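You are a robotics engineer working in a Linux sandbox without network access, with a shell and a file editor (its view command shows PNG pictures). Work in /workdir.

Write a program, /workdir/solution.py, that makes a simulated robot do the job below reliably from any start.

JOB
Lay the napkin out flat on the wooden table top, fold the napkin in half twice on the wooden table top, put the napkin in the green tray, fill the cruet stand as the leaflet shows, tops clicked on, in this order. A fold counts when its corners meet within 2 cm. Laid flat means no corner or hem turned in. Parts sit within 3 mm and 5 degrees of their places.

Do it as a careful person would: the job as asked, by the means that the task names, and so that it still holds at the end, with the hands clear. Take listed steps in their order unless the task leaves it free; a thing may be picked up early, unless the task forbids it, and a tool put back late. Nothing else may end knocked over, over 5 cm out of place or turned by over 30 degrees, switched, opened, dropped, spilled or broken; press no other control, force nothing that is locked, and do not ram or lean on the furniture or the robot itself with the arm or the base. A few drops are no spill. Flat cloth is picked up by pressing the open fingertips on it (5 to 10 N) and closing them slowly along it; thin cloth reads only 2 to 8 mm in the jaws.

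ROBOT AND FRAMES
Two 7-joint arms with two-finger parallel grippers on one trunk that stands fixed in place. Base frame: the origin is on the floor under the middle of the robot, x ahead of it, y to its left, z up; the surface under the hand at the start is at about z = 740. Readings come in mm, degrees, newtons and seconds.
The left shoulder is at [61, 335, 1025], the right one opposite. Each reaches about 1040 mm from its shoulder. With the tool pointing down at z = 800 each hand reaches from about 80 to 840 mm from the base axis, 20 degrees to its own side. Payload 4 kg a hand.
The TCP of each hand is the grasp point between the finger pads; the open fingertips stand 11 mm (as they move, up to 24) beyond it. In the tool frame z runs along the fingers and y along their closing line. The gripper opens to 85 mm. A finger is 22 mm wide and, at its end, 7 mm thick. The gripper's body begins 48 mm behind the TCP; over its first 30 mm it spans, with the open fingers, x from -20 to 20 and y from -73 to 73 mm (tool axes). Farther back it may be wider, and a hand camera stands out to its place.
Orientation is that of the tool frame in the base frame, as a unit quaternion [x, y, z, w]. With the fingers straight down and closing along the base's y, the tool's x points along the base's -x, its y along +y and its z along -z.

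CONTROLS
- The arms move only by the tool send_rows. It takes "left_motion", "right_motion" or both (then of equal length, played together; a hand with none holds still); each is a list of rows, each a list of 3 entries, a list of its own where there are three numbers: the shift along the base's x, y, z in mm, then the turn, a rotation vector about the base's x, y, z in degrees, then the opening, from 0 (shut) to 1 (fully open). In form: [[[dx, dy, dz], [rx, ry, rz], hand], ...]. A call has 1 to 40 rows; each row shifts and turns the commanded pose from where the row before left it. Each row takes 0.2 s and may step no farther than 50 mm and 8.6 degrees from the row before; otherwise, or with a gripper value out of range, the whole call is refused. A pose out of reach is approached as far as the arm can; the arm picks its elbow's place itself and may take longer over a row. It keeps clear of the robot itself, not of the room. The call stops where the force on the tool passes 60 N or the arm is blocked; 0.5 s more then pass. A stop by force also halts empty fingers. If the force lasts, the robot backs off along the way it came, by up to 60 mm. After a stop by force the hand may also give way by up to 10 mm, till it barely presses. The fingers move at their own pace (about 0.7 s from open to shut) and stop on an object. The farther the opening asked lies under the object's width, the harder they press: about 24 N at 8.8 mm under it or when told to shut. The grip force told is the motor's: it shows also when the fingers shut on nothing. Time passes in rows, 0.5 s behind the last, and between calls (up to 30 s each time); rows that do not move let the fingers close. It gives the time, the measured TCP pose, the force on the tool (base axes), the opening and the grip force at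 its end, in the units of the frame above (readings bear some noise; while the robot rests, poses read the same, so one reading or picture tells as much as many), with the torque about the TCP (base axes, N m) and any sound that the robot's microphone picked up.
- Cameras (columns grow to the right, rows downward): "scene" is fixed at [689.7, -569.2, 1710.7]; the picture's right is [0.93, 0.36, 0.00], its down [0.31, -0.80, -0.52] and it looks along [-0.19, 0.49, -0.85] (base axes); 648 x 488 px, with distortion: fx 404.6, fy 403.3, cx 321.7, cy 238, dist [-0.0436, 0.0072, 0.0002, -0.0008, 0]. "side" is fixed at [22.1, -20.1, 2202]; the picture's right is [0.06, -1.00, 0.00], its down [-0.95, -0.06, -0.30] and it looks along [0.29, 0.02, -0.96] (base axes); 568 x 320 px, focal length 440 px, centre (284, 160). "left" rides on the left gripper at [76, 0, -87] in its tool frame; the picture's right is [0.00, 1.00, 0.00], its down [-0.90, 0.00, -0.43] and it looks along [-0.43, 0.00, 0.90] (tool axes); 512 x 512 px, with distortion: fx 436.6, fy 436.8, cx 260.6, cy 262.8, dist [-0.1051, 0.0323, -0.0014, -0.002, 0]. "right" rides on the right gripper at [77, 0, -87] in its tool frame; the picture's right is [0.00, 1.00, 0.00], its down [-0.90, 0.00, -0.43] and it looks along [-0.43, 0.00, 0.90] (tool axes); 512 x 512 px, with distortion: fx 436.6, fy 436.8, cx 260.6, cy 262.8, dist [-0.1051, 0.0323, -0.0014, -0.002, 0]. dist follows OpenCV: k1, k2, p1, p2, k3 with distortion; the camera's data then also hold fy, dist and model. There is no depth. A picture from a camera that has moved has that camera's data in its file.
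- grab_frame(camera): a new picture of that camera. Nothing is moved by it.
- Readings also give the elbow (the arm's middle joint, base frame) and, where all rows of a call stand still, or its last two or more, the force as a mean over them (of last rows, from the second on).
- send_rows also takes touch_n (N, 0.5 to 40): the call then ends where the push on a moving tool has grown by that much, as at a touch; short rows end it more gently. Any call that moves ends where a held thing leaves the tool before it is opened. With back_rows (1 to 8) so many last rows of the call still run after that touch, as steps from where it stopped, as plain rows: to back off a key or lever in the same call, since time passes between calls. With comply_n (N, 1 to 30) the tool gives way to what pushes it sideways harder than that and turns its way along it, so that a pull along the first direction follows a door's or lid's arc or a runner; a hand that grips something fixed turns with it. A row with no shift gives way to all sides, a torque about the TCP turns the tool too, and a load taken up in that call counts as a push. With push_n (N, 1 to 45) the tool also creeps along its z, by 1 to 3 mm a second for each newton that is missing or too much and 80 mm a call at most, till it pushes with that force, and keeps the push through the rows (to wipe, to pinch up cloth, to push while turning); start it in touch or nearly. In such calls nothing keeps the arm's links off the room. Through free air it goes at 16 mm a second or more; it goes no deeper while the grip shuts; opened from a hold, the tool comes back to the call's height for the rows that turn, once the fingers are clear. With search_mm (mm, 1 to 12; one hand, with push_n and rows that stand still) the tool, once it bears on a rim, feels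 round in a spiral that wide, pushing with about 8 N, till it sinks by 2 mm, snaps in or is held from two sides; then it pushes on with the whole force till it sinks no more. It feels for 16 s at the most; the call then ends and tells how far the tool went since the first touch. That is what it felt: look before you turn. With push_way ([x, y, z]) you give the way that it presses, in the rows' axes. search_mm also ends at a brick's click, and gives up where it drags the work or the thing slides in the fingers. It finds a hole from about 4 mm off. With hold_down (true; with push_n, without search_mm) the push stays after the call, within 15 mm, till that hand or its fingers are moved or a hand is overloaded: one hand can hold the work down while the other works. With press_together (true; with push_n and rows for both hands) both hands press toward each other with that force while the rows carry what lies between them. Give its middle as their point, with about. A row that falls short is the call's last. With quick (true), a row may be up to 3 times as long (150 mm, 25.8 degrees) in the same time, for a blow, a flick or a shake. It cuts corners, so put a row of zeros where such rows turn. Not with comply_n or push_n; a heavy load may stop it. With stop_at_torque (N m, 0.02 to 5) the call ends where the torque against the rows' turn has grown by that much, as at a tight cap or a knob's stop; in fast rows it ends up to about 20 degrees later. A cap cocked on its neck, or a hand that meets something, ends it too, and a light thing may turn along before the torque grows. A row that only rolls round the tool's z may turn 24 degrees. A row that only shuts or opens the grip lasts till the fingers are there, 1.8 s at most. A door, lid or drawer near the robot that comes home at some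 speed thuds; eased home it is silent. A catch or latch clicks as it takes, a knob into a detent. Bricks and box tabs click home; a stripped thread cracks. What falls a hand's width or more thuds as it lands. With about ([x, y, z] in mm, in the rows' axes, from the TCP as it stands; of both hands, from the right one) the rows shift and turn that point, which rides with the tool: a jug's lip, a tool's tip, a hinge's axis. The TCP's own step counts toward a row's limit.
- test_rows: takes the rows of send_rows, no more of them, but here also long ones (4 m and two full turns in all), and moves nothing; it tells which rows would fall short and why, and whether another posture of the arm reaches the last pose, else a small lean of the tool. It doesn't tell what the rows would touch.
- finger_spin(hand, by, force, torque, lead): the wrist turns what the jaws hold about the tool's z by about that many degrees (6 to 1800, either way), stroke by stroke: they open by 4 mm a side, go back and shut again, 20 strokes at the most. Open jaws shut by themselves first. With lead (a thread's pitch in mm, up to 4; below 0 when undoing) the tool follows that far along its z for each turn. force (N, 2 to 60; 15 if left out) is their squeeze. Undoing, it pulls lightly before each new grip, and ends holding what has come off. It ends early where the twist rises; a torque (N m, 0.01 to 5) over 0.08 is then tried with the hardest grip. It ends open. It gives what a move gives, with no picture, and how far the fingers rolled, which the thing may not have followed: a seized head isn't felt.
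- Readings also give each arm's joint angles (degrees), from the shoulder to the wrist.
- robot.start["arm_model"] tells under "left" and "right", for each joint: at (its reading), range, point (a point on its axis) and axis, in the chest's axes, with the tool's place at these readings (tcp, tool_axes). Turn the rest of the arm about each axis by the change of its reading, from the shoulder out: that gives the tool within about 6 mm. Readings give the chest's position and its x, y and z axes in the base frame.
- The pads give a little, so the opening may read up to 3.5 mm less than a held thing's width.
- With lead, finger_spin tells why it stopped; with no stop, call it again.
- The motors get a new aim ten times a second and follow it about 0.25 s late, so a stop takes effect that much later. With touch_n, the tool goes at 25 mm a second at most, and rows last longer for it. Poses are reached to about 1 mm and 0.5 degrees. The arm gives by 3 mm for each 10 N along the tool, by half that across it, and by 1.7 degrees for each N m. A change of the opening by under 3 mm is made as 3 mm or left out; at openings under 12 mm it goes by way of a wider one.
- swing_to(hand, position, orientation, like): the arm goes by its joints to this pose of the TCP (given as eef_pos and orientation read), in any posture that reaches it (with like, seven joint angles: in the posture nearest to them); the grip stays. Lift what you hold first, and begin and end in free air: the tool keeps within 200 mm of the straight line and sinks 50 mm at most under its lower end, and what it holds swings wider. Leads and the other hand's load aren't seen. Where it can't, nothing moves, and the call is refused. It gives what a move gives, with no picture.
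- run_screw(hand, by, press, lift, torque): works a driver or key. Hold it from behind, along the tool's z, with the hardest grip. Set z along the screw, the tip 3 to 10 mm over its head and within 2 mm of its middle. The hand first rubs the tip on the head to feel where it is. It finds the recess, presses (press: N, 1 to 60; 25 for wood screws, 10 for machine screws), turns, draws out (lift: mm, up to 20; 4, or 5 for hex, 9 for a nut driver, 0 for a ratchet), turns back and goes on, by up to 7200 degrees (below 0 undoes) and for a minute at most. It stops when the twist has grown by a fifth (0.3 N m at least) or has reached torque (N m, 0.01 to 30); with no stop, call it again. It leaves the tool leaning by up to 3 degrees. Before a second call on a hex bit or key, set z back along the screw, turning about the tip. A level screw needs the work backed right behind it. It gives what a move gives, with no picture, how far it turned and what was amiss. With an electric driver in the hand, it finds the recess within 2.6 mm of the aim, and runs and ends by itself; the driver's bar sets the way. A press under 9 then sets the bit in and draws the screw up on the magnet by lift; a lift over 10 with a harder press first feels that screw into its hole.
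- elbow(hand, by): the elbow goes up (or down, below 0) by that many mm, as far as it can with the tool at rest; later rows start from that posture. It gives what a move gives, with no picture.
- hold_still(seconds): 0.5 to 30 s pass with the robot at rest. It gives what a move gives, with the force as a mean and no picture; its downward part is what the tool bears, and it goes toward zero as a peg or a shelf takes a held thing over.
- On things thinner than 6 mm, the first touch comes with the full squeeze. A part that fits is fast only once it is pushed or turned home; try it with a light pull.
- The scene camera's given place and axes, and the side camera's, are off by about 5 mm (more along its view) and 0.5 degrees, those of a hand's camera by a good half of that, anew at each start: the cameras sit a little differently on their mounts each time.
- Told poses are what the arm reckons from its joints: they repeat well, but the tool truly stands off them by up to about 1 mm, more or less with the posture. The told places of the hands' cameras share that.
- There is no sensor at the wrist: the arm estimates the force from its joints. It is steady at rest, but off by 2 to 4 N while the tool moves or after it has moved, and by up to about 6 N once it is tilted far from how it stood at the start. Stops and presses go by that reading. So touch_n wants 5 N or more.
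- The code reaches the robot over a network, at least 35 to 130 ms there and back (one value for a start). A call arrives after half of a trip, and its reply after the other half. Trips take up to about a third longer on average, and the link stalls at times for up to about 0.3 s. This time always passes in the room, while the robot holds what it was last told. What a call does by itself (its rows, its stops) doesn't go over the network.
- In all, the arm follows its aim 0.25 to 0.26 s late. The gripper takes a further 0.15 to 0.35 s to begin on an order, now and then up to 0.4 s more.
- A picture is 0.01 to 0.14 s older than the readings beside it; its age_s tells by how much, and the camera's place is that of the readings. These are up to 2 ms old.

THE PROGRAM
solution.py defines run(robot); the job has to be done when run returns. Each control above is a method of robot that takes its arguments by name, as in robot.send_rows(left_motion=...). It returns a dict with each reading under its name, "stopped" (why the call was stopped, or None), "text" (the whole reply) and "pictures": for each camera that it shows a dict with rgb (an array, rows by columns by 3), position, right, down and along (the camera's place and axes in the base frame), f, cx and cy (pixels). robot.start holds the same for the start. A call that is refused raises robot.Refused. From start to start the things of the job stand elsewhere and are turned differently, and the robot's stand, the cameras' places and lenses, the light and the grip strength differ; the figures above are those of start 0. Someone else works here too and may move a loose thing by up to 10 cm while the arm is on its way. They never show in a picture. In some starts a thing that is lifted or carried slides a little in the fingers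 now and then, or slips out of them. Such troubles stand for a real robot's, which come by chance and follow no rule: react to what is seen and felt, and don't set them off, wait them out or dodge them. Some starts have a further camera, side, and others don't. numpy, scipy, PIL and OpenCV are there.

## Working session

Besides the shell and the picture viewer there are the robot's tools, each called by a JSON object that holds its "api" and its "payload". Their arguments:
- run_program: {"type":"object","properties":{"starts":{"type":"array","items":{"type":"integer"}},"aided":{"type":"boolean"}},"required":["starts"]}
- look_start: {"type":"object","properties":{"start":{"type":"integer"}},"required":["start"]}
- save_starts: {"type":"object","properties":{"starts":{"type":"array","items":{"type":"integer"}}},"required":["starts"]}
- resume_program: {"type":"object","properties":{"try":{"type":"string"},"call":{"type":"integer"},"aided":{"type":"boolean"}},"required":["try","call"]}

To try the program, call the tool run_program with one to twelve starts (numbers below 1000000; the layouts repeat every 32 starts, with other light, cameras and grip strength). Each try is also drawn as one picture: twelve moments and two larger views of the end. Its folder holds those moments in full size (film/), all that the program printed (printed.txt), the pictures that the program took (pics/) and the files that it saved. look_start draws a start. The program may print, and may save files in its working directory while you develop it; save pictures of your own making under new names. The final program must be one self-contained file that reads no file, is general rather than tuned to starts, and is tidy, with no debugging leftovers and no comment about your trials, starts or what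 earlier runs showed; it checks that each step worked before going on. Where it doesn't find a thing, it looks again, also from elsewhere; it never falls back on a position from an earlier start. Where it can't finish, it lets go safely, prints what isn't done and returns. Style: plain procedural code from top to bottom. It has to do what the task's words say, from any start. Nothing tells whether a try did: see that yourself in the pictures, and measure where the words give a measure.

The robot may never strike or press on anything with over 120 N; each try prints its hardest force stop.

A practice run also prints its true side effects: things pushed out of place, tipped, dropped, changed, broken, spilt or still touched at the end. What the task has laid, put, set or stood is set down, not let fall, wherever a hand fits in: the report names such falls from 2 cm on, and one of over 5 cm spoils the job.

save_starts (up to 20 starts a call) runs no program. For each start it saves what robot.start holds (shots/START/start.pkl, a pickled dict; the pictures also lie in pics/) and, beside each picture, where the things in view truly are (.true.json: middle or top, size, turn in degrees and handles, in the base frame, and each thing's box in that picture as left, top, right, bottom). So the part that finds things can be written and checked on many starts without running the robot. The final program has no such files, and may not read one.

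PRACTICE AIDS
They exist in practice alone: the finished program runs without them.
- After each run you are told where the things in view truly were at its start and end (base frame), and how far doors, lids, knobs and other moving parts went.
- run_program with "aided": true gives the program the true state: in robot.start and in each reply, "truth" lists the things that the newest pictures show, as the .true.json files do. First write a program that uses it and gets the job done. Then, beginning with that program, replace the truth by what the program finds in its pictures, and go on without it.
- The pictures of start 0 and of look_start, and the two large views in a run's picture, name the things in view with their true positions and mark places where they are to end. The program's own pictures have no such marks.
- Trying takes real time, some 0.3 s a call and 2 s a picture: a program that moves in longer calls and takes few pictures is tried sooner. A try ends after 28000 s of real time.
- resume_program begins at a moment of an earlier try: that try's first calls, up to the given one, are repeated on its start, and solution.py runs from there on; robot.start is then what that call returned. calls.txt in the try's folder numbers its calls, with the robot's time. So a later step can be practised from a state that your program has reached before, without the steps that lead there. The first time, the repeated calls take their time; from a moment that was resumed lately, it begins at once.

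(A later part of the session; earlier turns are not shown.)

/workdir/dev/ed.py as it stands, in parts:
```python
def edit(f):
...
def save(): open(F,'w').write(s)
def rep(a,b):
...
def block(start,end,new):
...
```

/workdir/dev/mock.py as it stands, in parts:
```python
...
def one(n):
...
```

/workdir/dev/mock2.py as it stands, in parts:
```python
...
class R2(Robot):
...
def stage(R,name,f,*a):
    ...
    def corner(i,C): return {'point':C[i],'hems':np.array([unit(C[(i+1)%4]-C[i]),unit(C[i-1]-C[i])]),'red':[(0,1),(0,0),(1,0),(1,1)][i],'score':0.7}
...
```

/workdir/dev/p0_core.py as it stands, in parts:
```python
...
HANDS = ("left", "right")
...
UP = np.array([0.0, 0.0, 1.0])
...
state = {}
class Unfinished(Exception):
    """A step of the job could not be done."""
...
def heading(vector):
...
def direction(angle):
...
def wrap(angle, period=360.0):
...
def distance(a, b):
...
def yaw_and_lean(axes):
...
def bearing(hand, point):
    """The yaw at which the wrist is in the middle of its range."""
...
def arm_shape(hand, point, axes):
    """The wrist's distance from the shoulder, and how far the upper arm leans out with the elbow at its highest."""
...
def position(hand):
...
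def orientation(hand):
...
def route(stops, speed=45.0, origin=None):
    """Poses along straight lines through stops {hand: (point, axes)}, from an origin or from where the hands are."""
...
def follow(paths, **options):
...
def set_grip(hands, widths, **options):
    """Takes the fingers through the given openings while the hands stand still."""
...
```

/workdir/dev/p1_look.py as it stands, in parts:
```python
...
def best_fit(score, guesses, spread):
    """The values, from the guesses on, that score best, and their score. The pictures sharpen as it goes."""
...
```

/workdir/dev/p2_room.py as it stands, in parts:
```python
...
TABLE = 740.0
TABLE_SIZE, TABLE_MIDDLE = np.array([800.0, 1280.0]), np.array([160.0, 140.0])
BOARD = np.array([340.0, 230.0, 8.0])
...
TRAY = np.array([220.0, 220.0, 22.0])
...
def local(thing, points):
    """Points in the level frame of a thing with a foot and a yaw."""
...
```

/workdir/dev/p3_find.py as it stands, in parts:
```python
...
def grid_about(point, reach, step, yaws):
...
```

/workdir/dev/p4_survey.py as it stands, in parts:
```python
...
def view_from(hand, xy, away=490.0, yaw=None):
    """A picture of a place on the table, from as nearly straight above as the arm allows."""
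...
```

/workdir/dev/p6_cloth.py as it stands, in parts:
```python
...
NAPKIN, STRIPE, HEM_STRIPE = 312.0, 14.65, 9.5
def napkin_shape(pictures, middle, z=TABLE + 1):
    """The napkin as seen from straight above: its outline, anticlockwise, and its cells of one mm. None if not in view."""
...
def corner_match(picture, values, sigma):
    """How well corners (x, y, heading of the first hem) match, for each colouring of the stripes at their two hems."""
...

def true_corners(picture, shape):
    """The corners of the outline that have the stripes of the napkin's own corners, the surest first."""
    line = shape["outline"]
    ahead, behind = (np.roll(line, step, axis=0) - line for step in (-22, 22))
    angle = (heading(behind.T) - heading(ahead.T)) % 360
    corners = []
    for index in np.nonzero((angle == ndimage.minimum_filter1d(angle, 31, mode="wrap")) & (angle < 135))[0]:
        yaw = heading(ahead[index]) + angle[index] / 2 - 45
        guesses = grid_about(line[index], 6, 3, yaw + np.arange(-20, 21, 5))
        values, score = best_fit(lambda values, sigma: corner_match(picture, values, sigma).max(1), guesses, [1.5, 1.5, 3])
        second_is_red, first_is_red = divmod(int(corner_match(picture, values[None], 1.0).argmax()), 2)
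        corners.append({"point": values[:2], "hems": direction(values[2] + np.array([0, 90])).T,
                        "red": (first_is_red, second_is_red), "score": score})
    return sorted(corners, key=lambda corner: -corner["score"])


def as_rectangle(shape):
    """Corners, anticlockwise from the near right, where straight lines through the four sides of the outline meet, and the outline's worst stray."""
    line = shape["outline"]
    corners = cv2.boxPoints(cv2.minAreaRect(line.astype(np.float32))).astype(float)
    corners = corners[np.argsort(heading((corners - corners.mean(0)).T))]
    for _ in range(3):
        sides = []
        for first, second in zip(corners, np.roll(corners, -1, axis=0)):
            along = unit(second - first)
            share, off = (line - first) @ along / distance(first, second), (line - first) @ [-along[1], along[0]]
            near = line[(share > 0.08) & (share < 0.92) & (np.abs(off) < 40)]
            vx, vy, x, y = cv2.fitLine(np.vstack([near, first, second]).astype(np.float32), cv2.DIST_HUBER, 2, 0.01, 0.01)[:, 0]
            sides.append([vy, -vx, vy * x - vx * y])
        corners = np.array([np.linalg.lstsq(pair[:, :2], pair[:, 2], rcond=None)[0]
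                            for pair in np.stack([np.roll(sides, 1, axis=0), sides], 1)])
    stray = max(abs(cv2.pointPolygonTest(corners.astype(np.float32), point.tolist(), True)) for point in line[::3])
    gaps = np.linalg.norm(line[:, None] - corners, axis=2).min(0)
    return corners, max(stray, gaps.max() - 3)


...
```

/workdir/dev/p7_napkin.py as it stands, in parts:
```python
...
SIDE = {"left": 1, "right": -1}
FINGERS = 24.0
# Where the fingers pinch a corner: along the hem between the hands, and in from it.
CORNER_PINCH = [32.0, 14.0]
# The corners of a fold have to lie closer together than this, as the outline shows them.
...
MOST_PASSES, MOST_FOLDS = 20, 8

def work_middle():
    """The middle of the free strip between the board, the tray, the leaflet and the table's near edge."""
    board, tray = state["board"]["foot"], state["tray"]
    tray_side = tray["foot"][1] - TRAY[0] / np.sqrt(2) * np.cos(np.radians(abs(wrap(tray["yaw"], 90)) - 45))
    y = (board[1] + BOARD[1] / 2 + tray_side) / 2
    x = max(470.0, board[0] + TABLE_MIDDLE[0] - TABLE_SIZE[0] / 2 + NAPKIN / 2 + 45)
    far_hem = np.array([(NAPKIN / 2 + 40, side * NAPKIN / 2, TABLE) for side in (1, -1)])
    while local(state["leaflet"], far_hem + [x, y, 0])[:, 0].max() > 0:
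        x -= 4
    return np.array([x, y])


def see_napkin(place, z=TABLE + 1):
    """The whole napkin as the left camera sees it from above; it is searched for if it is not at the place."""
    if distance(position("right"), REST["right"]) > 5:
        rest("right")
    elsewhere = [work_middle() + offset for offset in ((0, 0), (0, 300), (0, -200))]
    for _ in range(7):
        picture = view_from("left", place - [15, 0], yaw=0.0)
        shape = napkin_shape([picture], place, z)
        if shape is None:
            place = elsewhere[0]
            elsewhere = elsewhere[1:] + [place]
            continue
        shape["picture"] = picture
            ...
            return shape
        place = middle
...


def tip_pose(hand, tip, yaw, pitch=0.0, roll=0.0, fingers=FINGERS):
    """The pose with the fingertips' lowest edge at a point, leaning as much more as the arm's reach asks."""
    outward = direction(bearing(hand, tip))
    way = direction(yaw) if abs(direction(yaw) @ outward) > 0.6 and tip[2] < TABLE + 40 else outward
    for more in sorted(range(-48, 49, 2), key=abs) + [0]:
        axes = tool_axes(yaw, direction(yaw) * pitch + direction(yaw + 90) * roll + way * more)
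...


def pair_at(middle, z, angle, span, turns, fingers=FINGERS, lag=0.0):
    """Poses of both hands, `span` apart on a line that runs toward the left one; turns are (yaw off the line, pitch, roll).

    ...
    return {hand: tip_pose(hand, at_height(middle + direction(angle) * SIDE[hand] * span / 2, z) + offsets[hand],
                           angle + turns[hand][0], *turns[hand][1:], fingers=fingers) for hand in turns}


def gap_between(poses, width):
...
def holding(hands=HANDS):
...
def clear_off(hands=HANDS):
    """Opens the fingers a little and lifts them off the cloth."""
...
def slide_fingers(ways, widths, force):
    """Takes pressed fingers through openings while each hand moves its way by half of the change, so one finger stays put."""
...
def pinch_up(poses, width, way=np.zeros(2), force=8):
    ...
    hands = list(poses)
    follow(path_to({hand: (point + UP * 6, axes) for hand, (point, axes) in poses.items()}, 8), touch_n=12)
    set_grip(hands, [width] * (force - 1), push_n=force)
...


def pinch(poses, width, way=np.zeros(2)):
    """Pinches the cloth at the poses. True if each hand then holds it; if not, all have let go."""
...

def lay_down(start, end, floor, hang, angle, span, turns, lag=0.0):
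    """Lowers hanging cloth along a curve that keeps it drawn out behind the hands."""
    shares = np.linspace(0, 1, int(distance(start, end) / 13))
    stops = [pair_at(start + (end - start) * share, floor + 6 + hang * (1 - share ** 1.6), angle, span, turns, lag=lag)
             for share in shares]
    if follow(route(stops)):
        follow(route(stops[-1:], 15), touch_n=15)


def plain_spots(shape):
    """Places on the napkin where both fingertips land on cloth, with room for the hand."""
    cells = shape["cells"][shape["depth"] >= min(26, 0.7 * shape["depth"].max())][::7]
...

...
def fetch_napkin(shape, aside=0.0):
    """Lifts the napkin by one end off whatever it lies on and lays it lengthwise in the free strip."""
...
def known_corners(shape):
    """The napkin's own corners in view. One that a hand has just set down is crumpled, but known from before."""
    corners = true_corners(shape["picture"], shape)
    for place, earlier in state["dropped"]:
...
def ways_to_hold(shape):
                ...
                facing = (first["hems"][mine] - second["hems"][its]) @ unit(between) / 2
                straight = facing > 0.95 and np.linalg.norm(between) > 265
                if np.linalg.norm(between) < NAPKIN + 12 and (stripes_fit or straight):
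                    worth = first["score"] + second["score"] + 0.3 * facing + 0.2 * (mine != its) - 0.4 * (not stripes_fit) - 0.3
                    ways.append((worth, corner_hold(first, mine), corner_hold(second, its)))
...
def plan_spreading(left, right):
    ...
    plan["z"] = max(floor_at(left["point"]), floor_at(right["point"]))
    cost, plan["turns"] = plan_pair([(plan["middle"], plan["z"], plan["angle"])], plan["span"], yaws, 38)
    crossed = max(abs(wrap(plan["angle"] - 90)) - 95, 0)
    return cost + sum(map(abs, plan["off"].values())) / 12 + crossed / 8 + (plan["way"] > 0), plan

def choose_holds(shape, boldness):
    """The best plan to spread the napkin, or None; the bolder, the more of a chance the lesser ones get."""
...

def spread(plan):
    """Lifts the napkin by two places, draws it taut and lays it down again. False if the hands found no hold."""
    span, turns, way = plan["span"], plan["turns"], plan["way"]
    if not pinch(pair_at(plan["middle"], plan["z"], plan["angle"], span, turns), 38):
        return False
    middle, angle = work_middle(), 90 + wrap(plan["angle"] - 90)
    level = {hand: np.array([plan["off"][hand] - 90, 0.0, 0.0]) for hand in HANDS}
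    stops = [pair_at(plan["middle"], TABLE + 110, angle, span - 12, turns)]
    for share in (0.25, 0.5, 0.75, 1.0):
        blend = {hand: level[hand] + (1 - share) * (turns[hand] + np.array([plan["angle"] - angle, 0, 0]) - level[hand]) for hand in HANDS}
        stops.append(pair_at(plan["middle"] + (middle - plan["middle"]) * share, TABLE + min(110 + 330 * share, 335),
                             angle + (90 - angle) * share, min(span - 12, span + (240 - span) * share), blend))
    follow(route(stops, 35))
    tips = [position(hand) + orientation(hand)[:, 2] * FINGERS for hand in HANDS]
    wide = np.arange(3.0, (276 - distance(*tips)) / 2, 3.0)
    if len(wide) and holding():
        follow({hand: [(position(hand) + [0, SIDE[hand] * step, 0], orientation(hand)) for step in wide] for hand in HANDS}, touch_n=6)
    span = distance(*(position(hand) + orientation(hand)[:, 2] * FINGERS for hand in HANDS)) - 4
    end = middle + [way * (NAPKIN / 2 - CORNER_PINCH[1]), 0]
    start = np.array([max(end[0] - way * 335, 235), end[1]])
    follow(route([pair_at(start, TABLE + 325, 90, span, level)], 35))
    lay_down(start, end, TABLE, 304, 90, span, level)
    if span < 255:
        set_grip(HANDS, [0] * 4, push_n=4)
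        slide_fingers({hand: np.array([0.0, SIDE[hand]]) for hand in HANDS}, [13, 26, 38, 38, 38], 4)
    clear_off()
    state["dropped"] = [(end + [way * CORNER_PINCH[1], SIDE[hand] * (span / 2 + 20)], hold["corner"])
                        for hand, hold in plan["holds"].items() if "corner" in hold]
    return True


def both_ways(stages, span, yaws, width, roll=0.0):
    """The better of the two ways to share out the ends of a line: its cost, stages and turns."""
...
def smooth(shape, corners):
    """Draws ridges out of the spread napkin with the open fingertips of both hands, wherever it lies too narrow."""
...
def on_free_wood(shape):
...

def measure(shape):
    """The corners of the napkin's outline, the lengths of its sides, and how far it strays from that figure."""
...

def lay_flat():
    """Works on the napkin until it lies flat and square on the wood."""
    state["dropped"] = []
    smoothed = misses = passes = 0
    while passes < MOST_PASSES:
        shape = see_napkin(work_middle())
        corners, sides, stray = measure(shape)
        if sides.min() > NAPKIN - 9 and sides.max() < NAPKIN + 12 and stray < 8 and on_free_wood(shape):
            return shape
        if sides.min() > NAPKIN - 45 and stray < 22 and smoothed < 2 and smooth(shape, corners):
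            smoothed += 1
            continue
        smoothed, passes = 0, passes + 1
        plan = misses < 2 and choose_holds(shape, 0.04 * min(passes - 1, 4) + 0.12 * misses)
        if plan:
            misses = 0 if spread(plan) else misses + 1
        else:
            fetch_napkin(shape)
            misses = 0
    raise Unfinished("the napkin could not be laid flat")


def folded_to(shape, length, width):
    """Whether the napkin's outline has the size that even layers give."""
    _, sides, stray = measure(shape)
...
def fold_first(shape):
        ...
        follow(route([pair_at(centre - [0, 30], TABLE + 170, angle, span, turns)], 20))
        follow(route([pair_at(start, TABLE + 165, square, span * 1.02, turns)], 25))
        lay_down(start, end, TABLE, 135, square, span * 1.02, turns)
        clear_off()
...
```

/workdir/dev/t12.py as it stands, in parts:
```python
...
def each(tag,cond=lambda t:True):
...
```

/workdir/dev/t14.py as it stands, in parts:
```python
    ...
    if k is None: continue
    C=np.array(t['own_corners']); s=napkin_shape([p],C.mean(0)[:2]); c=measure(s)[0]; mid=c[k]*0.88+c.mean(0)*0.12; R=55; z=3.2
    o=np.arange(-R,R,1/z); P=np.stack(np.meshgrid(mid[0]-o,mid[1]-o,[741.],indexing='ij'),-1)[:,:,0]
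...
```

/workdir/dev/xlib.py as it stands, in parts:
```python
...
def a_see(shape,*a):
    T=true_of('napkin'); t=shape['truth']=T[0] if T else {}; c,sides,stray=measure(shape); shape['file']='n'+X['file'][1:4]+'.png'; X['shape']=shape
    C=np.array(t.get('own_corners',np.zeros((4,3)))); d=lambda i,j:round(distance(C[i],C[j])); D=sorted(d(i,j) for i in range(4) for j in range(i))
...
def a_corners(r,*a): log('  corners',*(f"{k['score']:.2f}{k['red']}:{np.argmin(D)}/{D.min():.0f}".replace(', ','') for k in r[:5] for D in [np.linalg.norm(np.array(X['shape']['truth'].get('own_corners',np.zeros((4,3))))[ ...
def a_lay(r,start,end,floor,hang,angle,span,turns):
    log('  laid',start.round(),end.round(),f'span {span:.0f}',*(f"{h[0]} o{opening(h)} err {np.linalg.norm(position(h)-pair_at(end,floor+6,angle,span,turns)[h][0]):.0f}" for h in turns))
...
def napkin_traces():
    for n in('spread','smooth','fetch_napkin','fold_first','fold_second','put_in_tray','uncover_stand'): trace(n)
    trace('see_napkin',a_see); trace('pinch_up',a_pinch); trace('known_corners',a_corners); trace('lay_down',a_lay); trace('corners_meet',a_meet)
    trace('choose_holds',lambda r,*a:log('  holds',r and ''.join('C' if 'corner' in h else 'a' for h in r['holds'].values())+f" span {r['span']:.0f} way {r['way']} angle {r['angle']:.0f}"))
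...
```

View /workdir/view/a.png

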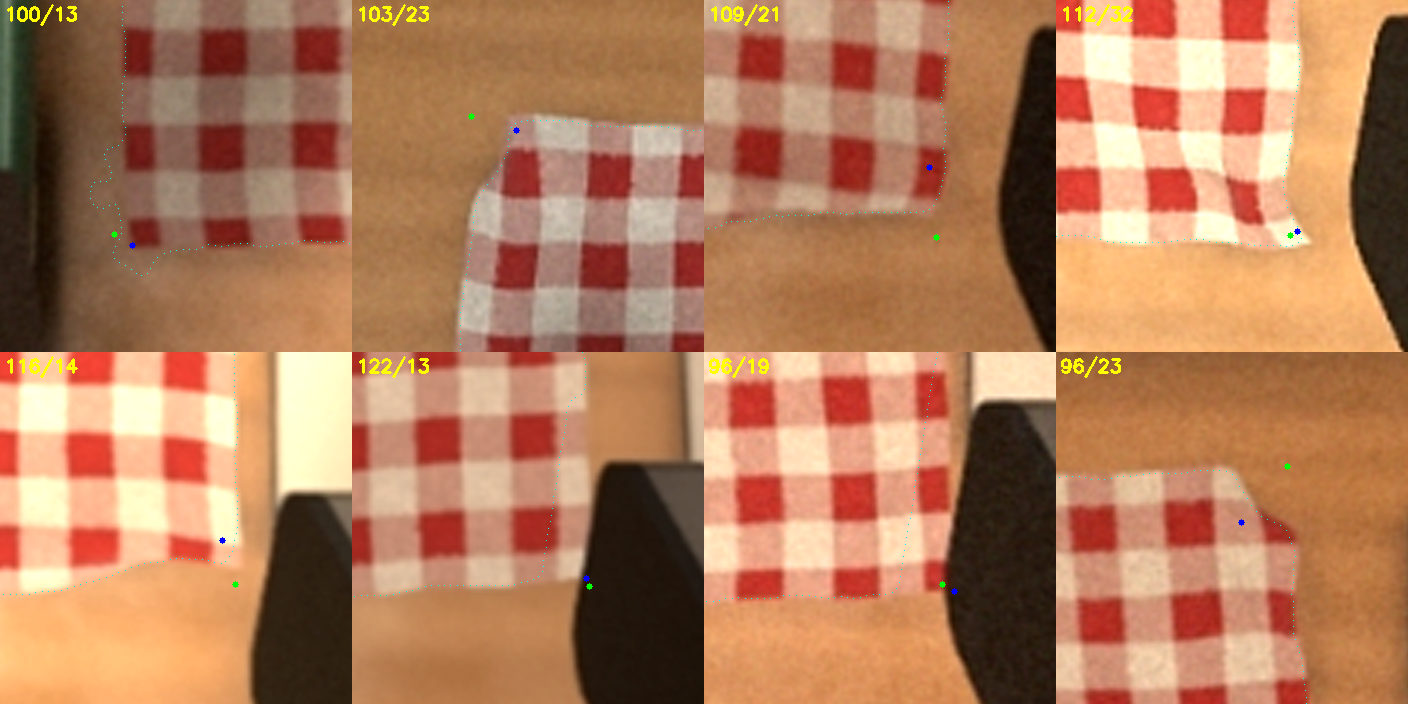

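```bash
cd /workdir && python3 - <<'E'
exec(open('/workdir/dev/ed.py').read())
edit('p6_cloth.py')
block('def true_corners','def as_rectangle','''def corner_near(picture, point, yaw, reach):
    """The best match for a corner of the napkin near a point: its place, its two hems, their colours and its score."""
    guesses = grid_about(point, reach, 3, yaw + np.arange(-20, 21, 5))
    values, score = best_fit(lambda values, sigma: corner_match(picture, values, sigma).max(1), guesses, [1.5, 1.5, 3])
    second_is_red, first_is_red = divmod(int(corner_match(picture, values[None], 1.0).argmax()), 2)
    return {"point": values[:2], "hems": direction(values[2] + np.array([0, 90])).T, "red": (first_is_red, second_is_red), "score": score}


def true_corners(shape):
    """The corners of the outline, each with how well it has the stripes of the napkin's own corners."""
    line = shape["outline"]
    ahead, behind = (np.roll(line, step, axis=0) - line for step in (-22, 22))
    angle = (heading(behind.T) - heading(ahead.T)) % 360
    sharpest = np.nonzero((angle == ndimage.minimum_filter1d(angle, 31, mode="wrap")) & (angle < 135))[0]
    return [corner_near(shape["picture"], line[index], heading(ahead[index]) + angle[index] / 2 - 45, 6) for index in sharpest]


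''')
block('def as_rectangle','    line = shape','''def as_rectangle(shape):
    """Straight lines through the outline's four sides: their corners, anticlockwise from the near right, their lengths and its worst stray."""
''')
rep('''    return corners, max(stray, gaps.max() - 3)
''','''    return corners, np.linalg.norm(np.roll(corners, -1, axis=0) - corners, axis=1), max(stray, gaps.max() - 3)


def open_share(shape):
    return len(shape["cells"]) / NAPKIN ** 2


def nothing_turned_in(shape):
    """Whether the spread napkin shows its own corners and hems. Opposite hems differ in colour; one turned in shows the wrong one."""
    rough = as_rectangle(shape)[0]
    corners = [corner_near(shape["picture"], point, heading(after - point), 9) for point, after in zip(rough, np.roll(rough, -1, axis=0))]
    points, reds = (np.array([corner[key] for corner in corners]) for key in ("point", "red"))
    colours_fit = all(reds[:, 0] == np.roll(reds[:, 1], -1)) and all(reds[:, 0] != np.roll(reds[:, 0], 2))
    dent = max(cv2.pointPolygonTest(points.astype(np.float32), point.tolist(), True) for point in shape["outline"][::3])
    shortest = np.linalg.norm(points - np.roll(points, 1, axis=0), axis=1).min()
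    return colours_fit and min(corner["score"] for corner in corners) > 0.3 and dent < 11 and shortest > NAPKIN - 16
''')
save()
edit('p7_napkin.py')
block('def measure(shape)','def lay_flat','')
s=s.replace('measure(shape)','as_rectangle(shape)').replace('true_corners(shape["picture"], shape)','true_corners(shape)')
rep('CORNER_PINCH = [32.0, 14.0]','CORNER_PINCH = [37.0, 15.0]\nPINCH_WIDTH = 44')
block('def work_middle','def see_napkin','''def near_edge():
    return state["board"]["foot"][0] + TABLE_MIDDLE[0] - TABLE_SIZE[0] / 2


def work_middle():
    """The middle of the free strip between the board, the tray, the leaflet and the table's near edge."""
    board, tray = state["board"]["foot"], state["tray"]
    tray_side = tray["foot"][1] - TRAY[0] / np.sqrt(2) * np.cos(np.radians(abs(wrap(tray["yaw"], 90)) - 45))
    y = (board[1] + BOARD[1] / 2 + tray_side) / 2
    x = max(470.0, near_edge() + NAPKIN / 2 + 55)
    far_hem = np.array([(NAPKIN / 2 + 40, side * NAPKIN / 2, TABLE) for side in (1, -1)])
    while local(state["leaflet"], far_hem + [x, y, 0])[:, 0].max() > 0:
        x -= 4
    return np.array([x, y])


''')
rep('view_from("left", place - [15, 0], yaw=0.0)','view_from("left", place - [45, 0], 520, 0.0)')
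rep('''fingers=FINGERS):
    """The pose with the fingertips' lowest edge at a point, leaning as much more as the arm's reach asks."""
    outward = direction(bearing(hand, tip))
    way = direction(yaw) if abs(direction(yaw) @ outward) > 0.6 and tip[2] < TABLE + 40 else outward
''','''fingers=FINGERS, way=np.zeros(2)):
    """The pose with the fingertips' lowest edge at a point, leaning as much more as the arm's reach asks, along `way` if that helps."""
    outward = direction(bearing(hand, tip))
    if abs(direction(yaw) @ outward) > 0.6 and tip[2] < TABLE + 40:
        way = direction(yaw)
    elif abs(way @ outward) < 0.4:
        way = outward
''')
rep('''angle + turns[hand][0], *turns[hand][1:], fingers=fingers) for hand in turns}''','''angle + turns[hand][0], *turns[hand][1:], fingers, direction(angle - 90) * (span > 0)) for hand in turns}''')
rep('''(point + UP * 6, axes) for hand, (point, axes) in poses.items()}, 8), touch_n=12)''','''(point - axes[:, 2] * 6, axes) for hand, (point, axes) in poses.items()}, 8), touch_n=12)''')
block('def lay_down','def plain_spots','''def lay_down(start, end, floor, hang, angle, span, turns, lag=0.0):
    """Lowers hanging cloth along a curve that brushes its hem back on the table and keeps it drawn out behind the hands."""
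    shares = np.linspace(0, 1, int(distance(start, end) / 13))
    heights = floor + 6 + hang * (1 - shares ** 1.6) + 24 * np.maximum(1 - shares / 0.2, 0) ** 2
    stops = [pair_at(start + (end - start) * share, z, angle, span, turns, lag=lag) for share, z in zip(shares, heights)]
    follow(route(stops[:1], 20))
    if follow(route(stops[1:])):
        follow(route(stops[-1:], 15), touch_n=15)


''')
rep('''                    worth = first["score"] + second["score"] + 0.3 * facing + 0.2''','''                    worth = first["score"] + second["score"] + (0.3 + open_share(shape) ** 2) * facing + 0.2''')
rep('straight = facing > 0.95 and np.linalg.norm(between) > 265','straight = facing > 0.93 and np.linalg.norm(between) > 255')
rep('plan["span"], yaws, 38)','plan["span"], yaws, PINCH_WIDTH)')
rep('crossed / 8 + (plan["way"] > 0), plan','crossed / 8 + 2 * (plan["way"] < 0), plan')
block('def spread(plan)','def both_ways','''def spread(plan):
    """Lifts the napkin by two places, draws it taut and lays it down again. False if the hands found no hold."""
    span, turns, way = plan["span"], plan["turns"], plan["way"]
    if not pinch(pair_at(plan["middle"], plan["z"], plan["angle"], span, turns), PINCH_WIDTH):
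        return False
    (x, y), angle = work_middle(), 90 + wrap(plan["angle"] - 90)
    end = x + NAPKIN / 2 - CORNER_PINCH[1] if way > 0 else max(near_edge() + 34, 245)
    start = max(end - 390, 235) if way > 0 else min(end + 390, x + NAPKIN / 2 + 5)
    start, end = np.array([start, y]), np.array([end, y])
    level = {hand: np.array([plan["off"][hand] - 90, 0.0, 0.0]) for hand in HANDS}
    stops = [pair_at(plan["middle"], TABLE + 110, angle, span - 12, turns)]
    for share in (0.25, 0.5, 0.75, 1.0):
        blend = {hand: level[hand] + (1 - share) * (turns[hand] + np.array([plan["angle"] - angle, 0, 0]) - level[hand]) for hand in HANDS}
        stops.append(pair_at(plan["middle"] + ([start[0] + way * 70, y] - plan["middle"]) * share, TABLE + min(110 + 330 * share, 335),
                             angle + (90 - angle) * share, min(span - 12, span + (205 - span) * share), blend))
    follow(route(stops, 35))
    tips = [position(hand) + orientation(hand)[:, 2] * FINGERS for hand in HANDS]
    wide = np.arange(3.0, (276 - distance(*tips)) / 2, 3.0)
    if len(wide) and holding():
        follow({hand: [(position(hand) + [0, SIDE[hand] * step, 0], orientation(hand)) for step in wide] for hand in HANDS}, touch_n=6)
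    span = distance(*(position(hand) + orientation(hand)[:, 2] * FINGERS for hand in HANDS)) - 4
    lay_down(start, end, TABLE, 284, 90, span, level)
    if span < 255:
        set_grip(HANDS, [0] * 4, push_n=4)
        slide_fingers({hand: np.array([0.0, SIDE[hand]]) for hand in HANDS}, [13, 28, *[PINCH_WIDTH] * 3], 4)
    clear_off()
    state["dropped"] = [(end + [way * CORNER_PINCH[1], SIDE[hand] * (span / 2 + 40)], hold["corner"])
                        for hand, hold in plan["holds"].items() if "corner" in hold]
    return True


''')
block('def lay_flat','def folded_to','''def lay_flat():
    """Works on the napkin until it lies flat on the wood: it is smoothed while that helps, and else spread anew."""
    state["dropped"] = []
    before = misses = passes = 0
    while passes < MOST_PASSES:
        shape = see_napkin(work_middle())
        corners, sides, stray = as_rectangle(shape)
        share = open_share(shape)
        if before + 0.015 < share < 0.975 and sides.min() > NAPKIN - 60 and stray < 30 and smooth(shape, corners):
            before = share
            continue
        if share > 0.955 and nothing_turned_in(shape) and on_free_wood(shape):
            return shape
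        before, passes = 0, passes + 1
        plan = misses < 2 and choose_holds(shape, 0.04 * min(passes - 1, 4) + 0.12 * misses)
        if plan:
            misses = 0 if spread(plan) else misses + 1
        else:
            fetch_napkin(shape)
            misses = 0
    raise Unfinished("the napkin could not be laid flat")


''')
rep('''        follow(route([pair_at(start, TABLE + 165, square, span * 1.02, turns)], 25))
        lay_down''','''        lay_down''')
save()
edit('xlib.py'); s=s.replace('measure(shape)','as_rectangle(shape)').replace('def a_lay(r,start,end,floor,hang,angle,span,turns):','def a_lay(r,start,end,floor,hang,angle,span,turns,lag=0):'); save()
E
cat > dev/t13.py <<'E'
exec(open("/workdir/dev/t12.py").read().split("\nif __name__")[0])
for run,n,p,t in each(sys.argv[1],lambda t:t['lies_open']>=0.93):
    C=np.array(t['own_corners']); s=napkin_shape([p],C.mean(0)[:2]); s['picture']=p; s['truth']=t; c,sides,stray=as_rectangle(s)
    K=[corner_near(p,a,heading(b-a),9) for a,b in zip(c,np.roll(c,-1,0))]; P=np.array([k['point'] for k in K]); off=np.linalg.norm(P[:,None]-C[:,:2],axis=2).min(1)
    dent=max(cv2.pointPolygonTest(P.astype(np.float32),q.tolist(),True) for q in s['outline'][::3])
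    print(run[9:],n,t['lies_open'],'area %.3f'%open_share(s),'OK ' if nothing_turned_in(s) else 'bad','sides',np.linalg.norm(P-np.roll(P,1,0),axis=1).round(),'dent %.0f'%dent,'true off',off.round(),'scores',[int(k['score']*100) for k in K],''.join('%d%d '%k['red'] for k in K))
E
sed -i 's/measure(s)/as_rectangle(s)/g' dev/t11.py dev/t14.py dev/t9.py; python3 dev/t13.py 037; cat dev/mock2.py
```

```text
100 13 0.98 area 1.009 bad sides [305. 314. 313. 318.] dent 5 true off [3. 1. 1. 2.] scores [62, 83, 79, 26] 01 00 10 11 
103 17 0.93 area 0.932 OK  sides [303. 299. 308. 307.] dent 6 true off [2. 2. 1. 1.] scores [48, 80, 60, 72] 11 01 00 10 
103 18 0.95 area 0.960 OK  sides [301. 315. 312. 303.] dent 7 true off [1. 1. 2. 1.] scores [64, 79, 59, 74] 11 01 00 10 
103 21 0.95 area 0.963 bad sides [306. 309. 294. 311.] dent 5 true off [0. 0. 7. 1.] scores [67, 77, 59, 66] 11 01 10 10 
103 23 0.96 area 0.969 bad sides [312. 300. 301. 309.] dent 6 true off [2. 4. 5. 1.] scores [73, 83, 57, 74] 11 01 10 10 
107 14 0.99 area 0.997 OK  sides [306. 312. 314. 313.] dent 6 true off [1. 1. 2. 2.] scores [59, 68, 80, 61] 10 11 01 00 
109 19 0.97 area 0.979 bad sides [313. 299. 299. 314.] dent 5 true off [16.  1.  3.  1.] scores [58, 71, 42, 61] 10 01 00 10 
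109 21 0.98 area 0.991 bad sides [312. 299. 313. 311.] dent 7 true off [16.  1.  2.  1.] scores [55, 74, 80, 68] 10 01 00 10 
112 21 0.95 area 0.959 OK  sides [302. 308. 303. 310.] dent 6 true off [3. 3. 3. 1.] scores [69, 47, 52, 73] 00 10 11 01 
112 22 0.97 area 0.976 OK  sides [308. 310. 310. 307.] dent 5 true off [2. 3. 3. 1.] scores [76, 61, 52, 82] 00 10 11 01 
112 26 0.96 area 0.965 bad sides [285. 308. 311. 315.] dent 7 true off [2. 3. 2. 2.] scores [46, 61, 57, 72] 10 10 11 01 
112 28 0.96 area 0.975 bad sides [295. 306. 310. 314.] dent 8 true off [10.  2.  2.  0.] scores [28, 60, 55, 78] 10 10 11 01 
112 30 0.95 area 0.955 bad sides [298. 308. 310. 299.] dent 6 true off [5. 2. 3. 1.] scores [37, 58, 29, 60] 00 10 11 01 
112 32 0.96 area 0.983 OK  sides [299. 307. 313. 316.] dent 6 true off [6. 3. 3. 2.] scores [36, 60, 59, 77] 00 10 11 01 
113 16 0.99 area 1.002 OK  sides [310. 314. 307. 316.] dent 4 true off [2. 3. 4. 3.] scores [77, 69, 81, 78] 10 11 01 00 
113 35 0.95 area 0.959 bad sides [304. 296. 310. 310.] dent 13 true off [1. 2. 2. 3.] scores [45, 45, 84, 57] 11 01 00 10 
113 37 0.94 area 0.945 bad sides [306. 294. 314. 293.] dent 12 true off [3. 2. 1. 3.] scores [29, 50, 86, 56] 11 01 00 10 
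116 13 0.93 area 0.943 bad sides [309. 289. 283. 312.] dent 6 true off [ 7.  3. 26.  2.] scores [67, 71, 52, 74] 01 10 11 01 
116 14 0.93 area 0.951 bad sides [310. 293. 300. 305.] dent 5 true off [ 9.  3. 21.  2.] scores [66, 77, 53, 71] 01 10 01 01 
116 16 0.93 area 0.950 bad sides [293. 317. 314. 277.] dent 17 true off [ 2.  6. 57. 18.] scores [69, 72, 5, 19] 01 00 11 00 
122 13 0.98 area 0.980 bad sides [311. 309. 302. 312.] dent 13 true off [2. 1. 3. 3.] scores [76, 68, 51, 74] 00 10 11 01 
96 12 0.97 area 0.982 OK  sides [309. 310. 305. 313.] dent 4 true off [0. 0. 2. 1.] scores [86, 68, 60, 76] 00 10 11 01 
96 13 0.93 area 0.936 bad sides [279. 296. 312. 308.] dent 16 true off [42.  0.  2. 16.] scores [18, 75, 64, 20] 10 10 11 00 
96 19 0.99 area 0.996 bad sides [312. 312. 312. 311.] dent 14 true off [1. 4. 1. 1.] scores [55, 63, 86, 70] 11 01 00 10 
96 21 0.96 area 0.974 bad sides [310. 308. 291. 309.] dent 6 true off [ 2. 18.  4.  1.] scores [58, 50, 46, 60] 11 00 00 10 
96 23 0.97 area 0.985 bad sides [310. 308. 302. 304.] dent 7 true off [ 3. 17.  2.  1.] scores [67, 51, 60, 59] 11 00 00 10 
import sys
src=open('/workdir/dev/mock.py').read().split('ORIG={k')[0]; exec(src)
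np.set_printoptions(suppress=True,linewidth=200,precision=0)
class R2(Robot):
    def send_rows(s,**k):
        hs=[h for h in HANDS if h+'_motion' in k]
        for i in range(len(k[hs[0]+'_motion'])):
            for h in hs:
                d,r,o=k[h+'_motion'][i]; assert np.linalg.norm(d)<=50.01 and np.linalg.norm(r)<=8.6,(d,r)
                s.P[h]=s.P[h]+d; s.A[h]=turn(r)@s.A[h]; s.o[h]=max(o*85,2.9)
                w,q=arm_shape(h,s.P[h],s.A[h]); sw=abs(wrap(yaw_and_lean(s.A[h])[0]-bearing(h,s.P[h])))
                M=s.M; M['reach']=max(M['reach'],w); M['near']=min(M['near'],w); M['q2']=min(M['q2'],q); M['swing']=max(M['swing'],sw); rm=hand_room([(s.P[h],s.A[h])],s.o[h],s.ign); M['at']=(h[0],s.P[h].round().tolist()) if rm<M['room'] else M['at']; M['room']=min(M['room'],rm)
                if s.P[h][2]<800: M['lean']=max(M['lean'],np.linalg.norm(yaw_and_lean(s.A[h])[1]))
            s.M['gap']=min(s.M['gap'],gap_between({h:(s.P[h],s.A[h]) for h in HANDS},max(s.o.values()))); s.t+=0.2
        s.t+=0.6; return s.reply()
def stage(R,name,f,*a):
    R.ign=['tray'] if name=='tr' else []; R.M=dict(at=0,reach=0,near=999,q2=99,swing=0,room=99,gap=999,lean=0); t=R.t; t0=time.time(); f(*a); M=R.M
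    bad=[f'{k}{M[k]:.0f}' for k,b in(('reach',M['reach']>724),('near',M['near']<250),('q2',M['q2']<6),('swing',M['swing']>148),('room',M['room']<1),('gap',M['gap']<38),('lean',M['lean']>19)) if b]
    return f"{name}[{R.t-t:.0f}s {' '.join(bad)}{M['at'] if M['room']<1 else ''}{TURNS[-1] if name in('tr','f2','s0') and TURNS else ''}]"
def square(m,a,b): return np.array([m+[-a,-b],m+[a,-b],m+[a,b],m+[-a,b]],float)
def shape_of(C):
    L=np.vstack([np.linspace(a,b,200,endpoint=False) for a,b in zip(C,np.roll(C,-1,0))]); g=np.stack(np.meshgrid(np.arange(C[:,0].min(),C[:,0].max(),2),np.arange(C[:,1].min(),C[:,1].max(),2)),-1).reshape(-1,2)
    return {'outline':L,'cells':g,'depth':np.array([cv2.pointPolygonTest(C.astype(np.float32),q.tolist(),True) for q in g]),'picture':None}
def see(place,z=0):
    rest('right'); view_from('left',place-[15,0],yaw=0.0); return shape_of(square(place,78,78))
TURNS=[]; _pa=pinch
def _p(poses,*a):
    TURNS.append(''.join(f" {h[0]}{yaw_and_lean(p[1])[0]:.0f}/{np.linalg.norm(yaw_and_lean(p[1])[1]):.0f}" for h,p in poses.items())); return _pa(poses,*a)
G['pinch']=_p; G['hem_middle']=lambda p,a,b:(a+b)/2; G['see_napkin']=see; G['look']=lambda h:None
for n in (map(int,sys.argv[1:]) if len(sys.argv)>1 else range(32)):
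    R=R2(n); state.clear(); state.update(robot=R,reply=R.start,grip={h:85. for h in HANDS},cameras={},placed=[],clicks=0,random=np.random.default_rng(0),dropped=[])
    for k in('board','tray','leaflet'): state[k]=R.T[k]
    for h in HANDS: R.P[h]=REST[h].copy(); R.A[h]=tool_axes(0)
    state['reply']=R.reply(); m=work_middle(); out=[]; t0=time.time()
    stage(R,'',see,m); C=square(m,156,156)
    def corner(i,C): return {'point':C[i],'hems':np.array([unit(C[(i+1)%4]-C[i]),unit(C[i-1]-C[i])]),'red':[(0,1),(0,0),(1,0),(1,1)][i],'score':0.7}
    nk=np.array([t for t in truth(n) if t['name']=='napkin'][0]['own_corners'])[:,:2]
    first=[{'point':nk[2],'hems':direction(np.array([160,250])).T,'red':(1,1),'score':.6},{'point':nk[3],'hems':direction(np.array([-12,78])).T,'red':(1,0),'score':.6}]
    for tag,K in(('s0',first),('s-',[corner(3,C),corner(0,C)]),('s+',[corner(1,C),corner(2,C)])):
        G['true_corners']=lambda *a:K; out.append(stage(R,tag,lambda:((lambda p:spread(p) if p else out.append('NOHOLD'))(choose_holds(shape_of(C if tag!='s0' else square(nk.mean(0),50,50)),0)),see(m))))
    out.append(stage(R,'sm',lambda:(smooth(shape_of(square(m,148,145)),square(m,148,145)),see(m))))
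    out.append(stage(R,'f1',fold_first,shape_of(C)))
    out.append(stage(R,'f2',fold_second,shape_of(square(m+[0,60],156,78))))
    out.append(stage(R,'tr',put_in_tray,shape_of(square(m+[70,60],78,78))))
    out.append(stage(R,'fe',fetch_napkin,shape_of(square(nk.mean(0),70,70))))
    print(n,m,*out,f'{time.time()-t0:.0f}s',flush=True)
```

```bash
cd /workdir && sed -i 's/for corner in corners) > 0.3 and dent/for corner in corners) > 0.22 and dent/' dev/p6_cloth.py && sed -i "s/view_from('left',place-\[15,0\],yaw=0.0)/view_from('left',place-[45,0],520,0.0)/; s/square(m,148,145)),see/square(m,148,145)),see/" dev/mock2.py && (timeout 500 python3 dev/mock2.py 0 4 7 9 11 13 16 & timeout 500 python3 dev/mock2.py 17 20 23 26 30 2 5; wait) 2>&1 | cut -c1-330
```

```text
0 [470.  15.] s0[33s q25 gap32 l-20/0 r-96/0] s-[30s ] s+[31s ] sm[50s ] f1[26s ] f2[42s  l90/8] tr[29s lean20 l90/20 r90/20] fe[22s ] 1s
17 [ 438. -131.] s0[33s gap32 l-20/0 r-102/0] s-[29s ] s+[30s ] sm[52s ] f1[31s ] f2[42s  l90/8] tr[29s lean25 l90/25 r90/14] fe[21s ] 1s
4 [458.  18.] s0[34s q24 gap8 l-20/0 r-100/0] s-[31s ] s+[31s ] sm[50s ] f1[26s ] f2[42s  l90/8] tr[29s lean25 l90/25 r90/14] fe[22s ] 1s
20 [ 446. -140.] s0[32s  l-20/8 r-102/0] s-[29s ] s+[30s ] sm[52s ] f1[31s ] f2[42s  l90/8] tr[29s lean25 l90/25 r90/14] fe[21s ] 1s
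7 [ 546. -174.] s0[34s reach964 gap37 lean22 l-20/22 r-102/6] s-[29s ] s+[31s ] sm[53s ] f1[25s ] f2[42s  l90/8] tr[29s lean25 l90/25 r90/14] fe[22s ] 1s
23 [ 546. -108.] s0[34s reach966 gap37 lean30 l-20/30 r-102/6] s-[29s ] s+[31s ] sm[53s ] f1[26s ] f2[42s  l90/8] tr[29s  l90/14 r-90/8] fe[22s ] 1s
9 [422. -25.] s0[32s  l-20/0 r-99/0] s-[30s q26] s+[29s ] sm[53s ] f1[26s ] f2[42s  l90/8] tr[30s lean25 l90/25 r90/14] fe[21s ] 1s
26 [446. -65.] NOHOLD s0[2s  l0/0] s-[30s ] s+[30s ] sm[53s ] f1[26s ] f2[42s  l90/8] tr[30s lean25 l90/25 r90/14] fe[22s ] 1s
11 [470.  30.] s0[32s  l-20/0 r-94/0] s-[30s ] s+[31s ] sm[50s reach724] f1[26s ] f2[42s  l90/8] tr[30s lean25 l90/25 r90/14] fe[22s ] 1s
30 [426. -37.] NOHOLD s0[2s  l0/0] s-[30s ] s+[30s ] sm[53s ] f1[26s ] f2[42s  l90/8] tr[29s lean25 l90/25 r90/14] fe[22s ] 1s
13 [438.  -9.] NOHOLD s0[2s  l0/0] s-[30s ] s+[30s ] sm[49s ] f1[26s ] f2[42s  l90/8] tr[30s lean25 l90/25 r90/14] fe[22s ] 1s
2 [ 462. -100.] s0[34s gap-16 l-20/0 r-102/0] s-[30s ] s+[30s ] sm[52s ] f1[26s ] f2[42s  l90/8] tr[30s lean25 l90/25 r90/14] fe[22s ] 1s
16 [496. -22.] s0[33s q26 l-20/2 r-102/0] s-[30s ] s+[31s ] sm[49s ] f1[26s ] f2[42s  l90/8] tr[29s lean20 l90/20 r90/20] fe[22s ] 1s
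5 [470. -22.] s0[33s q26 l-20/0 r-102/0] s-[30s ] s+[31s ] sm[49s ] f1[26s ] f2[42s  l90/8] tr[29s lean25 l90/25 r90/14] fe[22s ] 1s
```

```bash
cd /workdir && cat > /tmp/m.py <<'E'
src=open('/workdir/dev/mock2.py').read().replace("for tag,K in(('s0',first),('s-',[corner(3,C),corner(0,C)]),('s+',[corner(1,C),corner(2,C)])):","for tag,K in(('s0',first),):").replace("    out.append(stage(R,'sm'","    continue\n    out.append(stage(R,'sm'").replace("            s.M['gap']=","            if V and len(hs)==2: print(*(f'{h[0]} {s.P[h].round()} y{yaw_and_lean(s.A[h])[0]:.0f} l{yaw_and_lean(s.A[h])[1].round()} w{np.round(arm_shape(h,s.P[h],s.A[h]))}' for h in HANDS),round(gap_between({h:(s.P[h],s.A[h]) for h in HANDS},0))) if i%3==0 else 0\n            s.M['gap']=")
V=1
exec(src)
E
python3 /tmp/m.py 7 | sed -n 1,26p; echo; python3 /tmp/m.py 2 | sed -n 1,24p
```

```text
Traceback (most recent call last):
  File "/tmp/m.py", line 3, in <module>
    exec(src)
    ~~~~^^^^^
  File "<string>", line 2, in <module>
  File "<string>", line 1, in <module>
ModuleNotFoundError: No module named 'v'
Traceback (most recent call last):
  File "/tmp/m.py", line 3, in <module>
    exec(src)
    ~~~~^^^^^
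  File "<string>", line 2, in <module>
  File "<string>", line 1, in <module>
ModuleNotFoundError: No module named 'v'
```

```bash
cd /workdir && mv /tmp/m.py dev/m3.py; python3 dev/m3.py 7 | sed -n 1,24p; echo; python3 dev/m3.py 2 | sed -n 1,20p
```

```text
l [ 469. -174. 1149.] y0 l[25.  0.] w[705.  41.] r [ 480. -430. 1050.] y0 l[0. 0.] w[545.  17.] 154
l [ 522. -175. 1072.] y-5 l[24. -2.] w[686.  43.] r [ 496. -390.  996.] y-24 l[0. 1.] w[520.  20.] 115
l [ 575. -177.  995.] y-9 l[23. -3.] w[680.  49.] r [ 513. -351.  942.] y-47 l[1. 3.] w[503.  25.] 81
l [ 627. -178.  919.] y-14 l[22. -5.] w[686.  57.] r [ 529. -311.  887.] y-71 l[1. 4.] w[494.  31.] 56
l [ 680. -180.  842.] y-18 l[21. -7.] w[706.  68.] r [ 545. -272.  833.] y-94 l[1. 5.] w[493.  37.] 51
l [ 697. -180.  809.] y-20 l[21. -8.] w[714.  72.] r [ 551. -259.  808.] y-102 l[1. 6.] w[494.  40.] 54
l [ 696. -180.  787.] y-20 l[21. -8.] w[711.  73.] r [ 551. -259.  786.] y-102 l[1. 6.] w[490.  42.] 54
l [ 696. -180.  772.] y-20 l[21. -8.] w[709.  74.] r [ 551. -259.  771.] y-102 l[1. 6.] w[488.  44.] 54
l [ 696. -180.  772.] y-20 l[21. -8.] w[709.  74.] r [ 551. -259.  771.] y-102 l[1. 6.] w[488.  44.] 54
l [ 696. -180.  772.] y-20 l[21. -8.] w[709.  74.] r [ 551. -259.  771.] y-102 l[1. 6.] w[488.  44.] 54
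l [ 696. -180.  772.] y-20 l[21. -8.] w[709.  74.] r [ 551. -259.  771.] y-102 l[1. 6.] w[488.  44.] 54
l [ 696. -180.  772.] y-20 l[21. -8.] w[709.  74.] r [ 551. -259.  771.] y-102 l[1. 6.] w[488.  44.] 54
l [ 696. -180.  778.] y-20 l[21. -8.] w[710.  74.] r [ 551. -259.  777.] y-102 l[1. 6.] w[489.  43.] 54
l [ 698. -181.  799.] y-20 l[13. -5.] w[752.  84.] r [ 552. -259.  798.] y-102 l[1. 6.] w[493.  41.] 58
l [ 705. -186.  846.] y-20 l[-8.  3.] w[882.  82.] r [ 554. -257.  844.] y-102 l[1. 6.] w[505.  37.] 76
l [ 692. -181.  892.] y-19 l[-18.   3.] w[914.  80.] r [ 546. -257.  891.] y-97 l[1. 6.] w[514.  32.] 82
l [ 640. -157.  941.] y-16 l[ -3. -13.] w[760.  73.] r [ 514. -261.  941.] y-82 l[-1.  5.] w[511.  26.] 71
l [ 581. -138.  998.] y-12 l[  2. -12.] w[708.  54.] r [ 480. -264.  998.] y-64 l[-1.  3.] w[515.  19.] 61
l [ 519. -122. 1054.] y-9 l[ 1. -5.] w[711.  49.] r [ 445. -264. 1055.] y-45 l[-3.  2.] w[529.  14.] 48
l [ 456. -109. 1099.] y-5 l[-2. -1.] w[712.  45.] r [ 413. -263. 1100.] y-25 l[-7.  2.] w[550.  11.] 41
l [ 389.  -98. 1099.] y-1 l[-1. -0.] w[666.  33.] r [ 383. -256. 1101.] y-6 l[-12.   1.] w[547.  11.] 38
l [ 367.  -91. 1099.] y-0 l[ 0. -0.] w[650.  30.] r [ 373. -256. 1101.] y0 l[-14.  -0.] w[546.  11.] 46
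l [ 367.  -82. 1099.] y-0 l[ 0. -0.] w[644.  29.] r [ 373. -265. 1101.] y0 l[-14.  -0.] w[544.  11.] 63
l [ 367.  -73. 1099.] y-0 l[ 0. -0.] w[639.  28.] r [ 373. -274. 1101.] y0 l[-14.  -0.] w[543.  11.] 81

l [ 385.  -66. 1149.] y-0 l[25. -0.] w[600.  18.] r [ 480. -465. 1050.] y0 l[0. 0.] w[552.  18.] 313
l [ 407.  -45. 1112.] y-3 l[21.  0.] w[582.  18.] r [ 464. -463. 1028.] y-16 l[0. 0.] w[527.  17.] 319
l [ 440.  -66. 1057.] y-8 l[16.  0.] w[597.  26.] r [ 441. -407.  996.] y-39 l[0. 0.] w[478.  14.] 237
l [ 473.  -87. 1002.] y-12 l[10.  0.] w[622.  36.] r [ 417. -352.  964.] y-63 l[0. 0.] w[435.  12.] 163
l [ 505. -108.  947.] y-17 l[4. 0.] w[655.  46.] r [ 394. -296.  932.] y-86 l[0. 0.] w[399.  12.] 115
l [ 527. -145.  878.] y-20 l[-0.  0.] w[689.  59.] r [ 378. -236.  878.] y-102 l[0. 0.] w[370.  18.] 72
l [ 527. -192.  807.] y-20 l[0. 0.] w[709.  69.] r [ 378. -189.  807.] y-102 l[0. 0.] w[361.  29.] 54
l [ 527. -192.  785.] y-20 l[0. 0.] w[707.  71.] r [ 378. -189.  785.] y-102 l[0. 0.] w[356.  32.] 54
l [ 527. -192.  770.] y-20 l[0. 0.] w[706.  71.] r [ 378. -189.  770.] y-102 l[0. 0.] w[354.  34.] 54
l [ 527. -192.  770.] y-20 l[0. 0.] w[706.  71.] r [ 378. -189.  770.] y-102 l[0. 0.] w[354.  34.] 54
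l [ 527. -192.  770.] y-20 l[0. 0.] w[706.  71.] r [ 378. -189.  770.] y-102 l[0. 0.] w[354.  34.] 54
l [ 527. -192.  770.] y-20 l[0. 0.] w[706.  71.] r [ 378. -189.  770.] y-102 l[0. 0.] w[354.  34.] 54
l [ 527. -192.  770.] y-20 l[0. 0.] w[706.  71.] r [ 378. -189.  770.] y-102 l[0. 0.] w[354.  34.] 54
l [ 527. -192.  776.] y-20 l[0. 0.] w[706.  71.] r [ 378. -189.  776.] y-102 l[0. 0.] w[355.  33.] 54
l [ 525. -191.  813.] y-20 l[-0. -1.] w[706.  68.] r [ 380. -189.  813.] y-102 l[0. 0.] w[364.  28.] 50
l [ 511. -179.  895.] y-19 l[-0. -1.] w[700.  60.] r [ 376. -190.  895.] y-96 l[-0. -0.] w[393.  18.] 41
l [ 479. -143.  956.] y-15 l[0. 0.] w[679.  50.] r [ 353. -193.  957.] y-76 l[-2. -1.] w[413.  10.] 33
l [ 441. -109. 1018.] y-11 l[0. 0.] w[658.  40.] r [ 339. -192. 1018.] y-57 l[-8. -4.] w[471.  10.] -8
l [ 398.  -79. 1069.] y-8 l[0. 0.] w[640.  31.] r [ 329. -190. 1070.] y-38 l[-16.   2.] w[512.  10.] 6
l [ 353.  -53. 1099.] y-4 l[0. 0.] w[619.  24.] r [ 321. -185. 1101.] y-19 l[-21.   7.] w[532.  11.] 21
```

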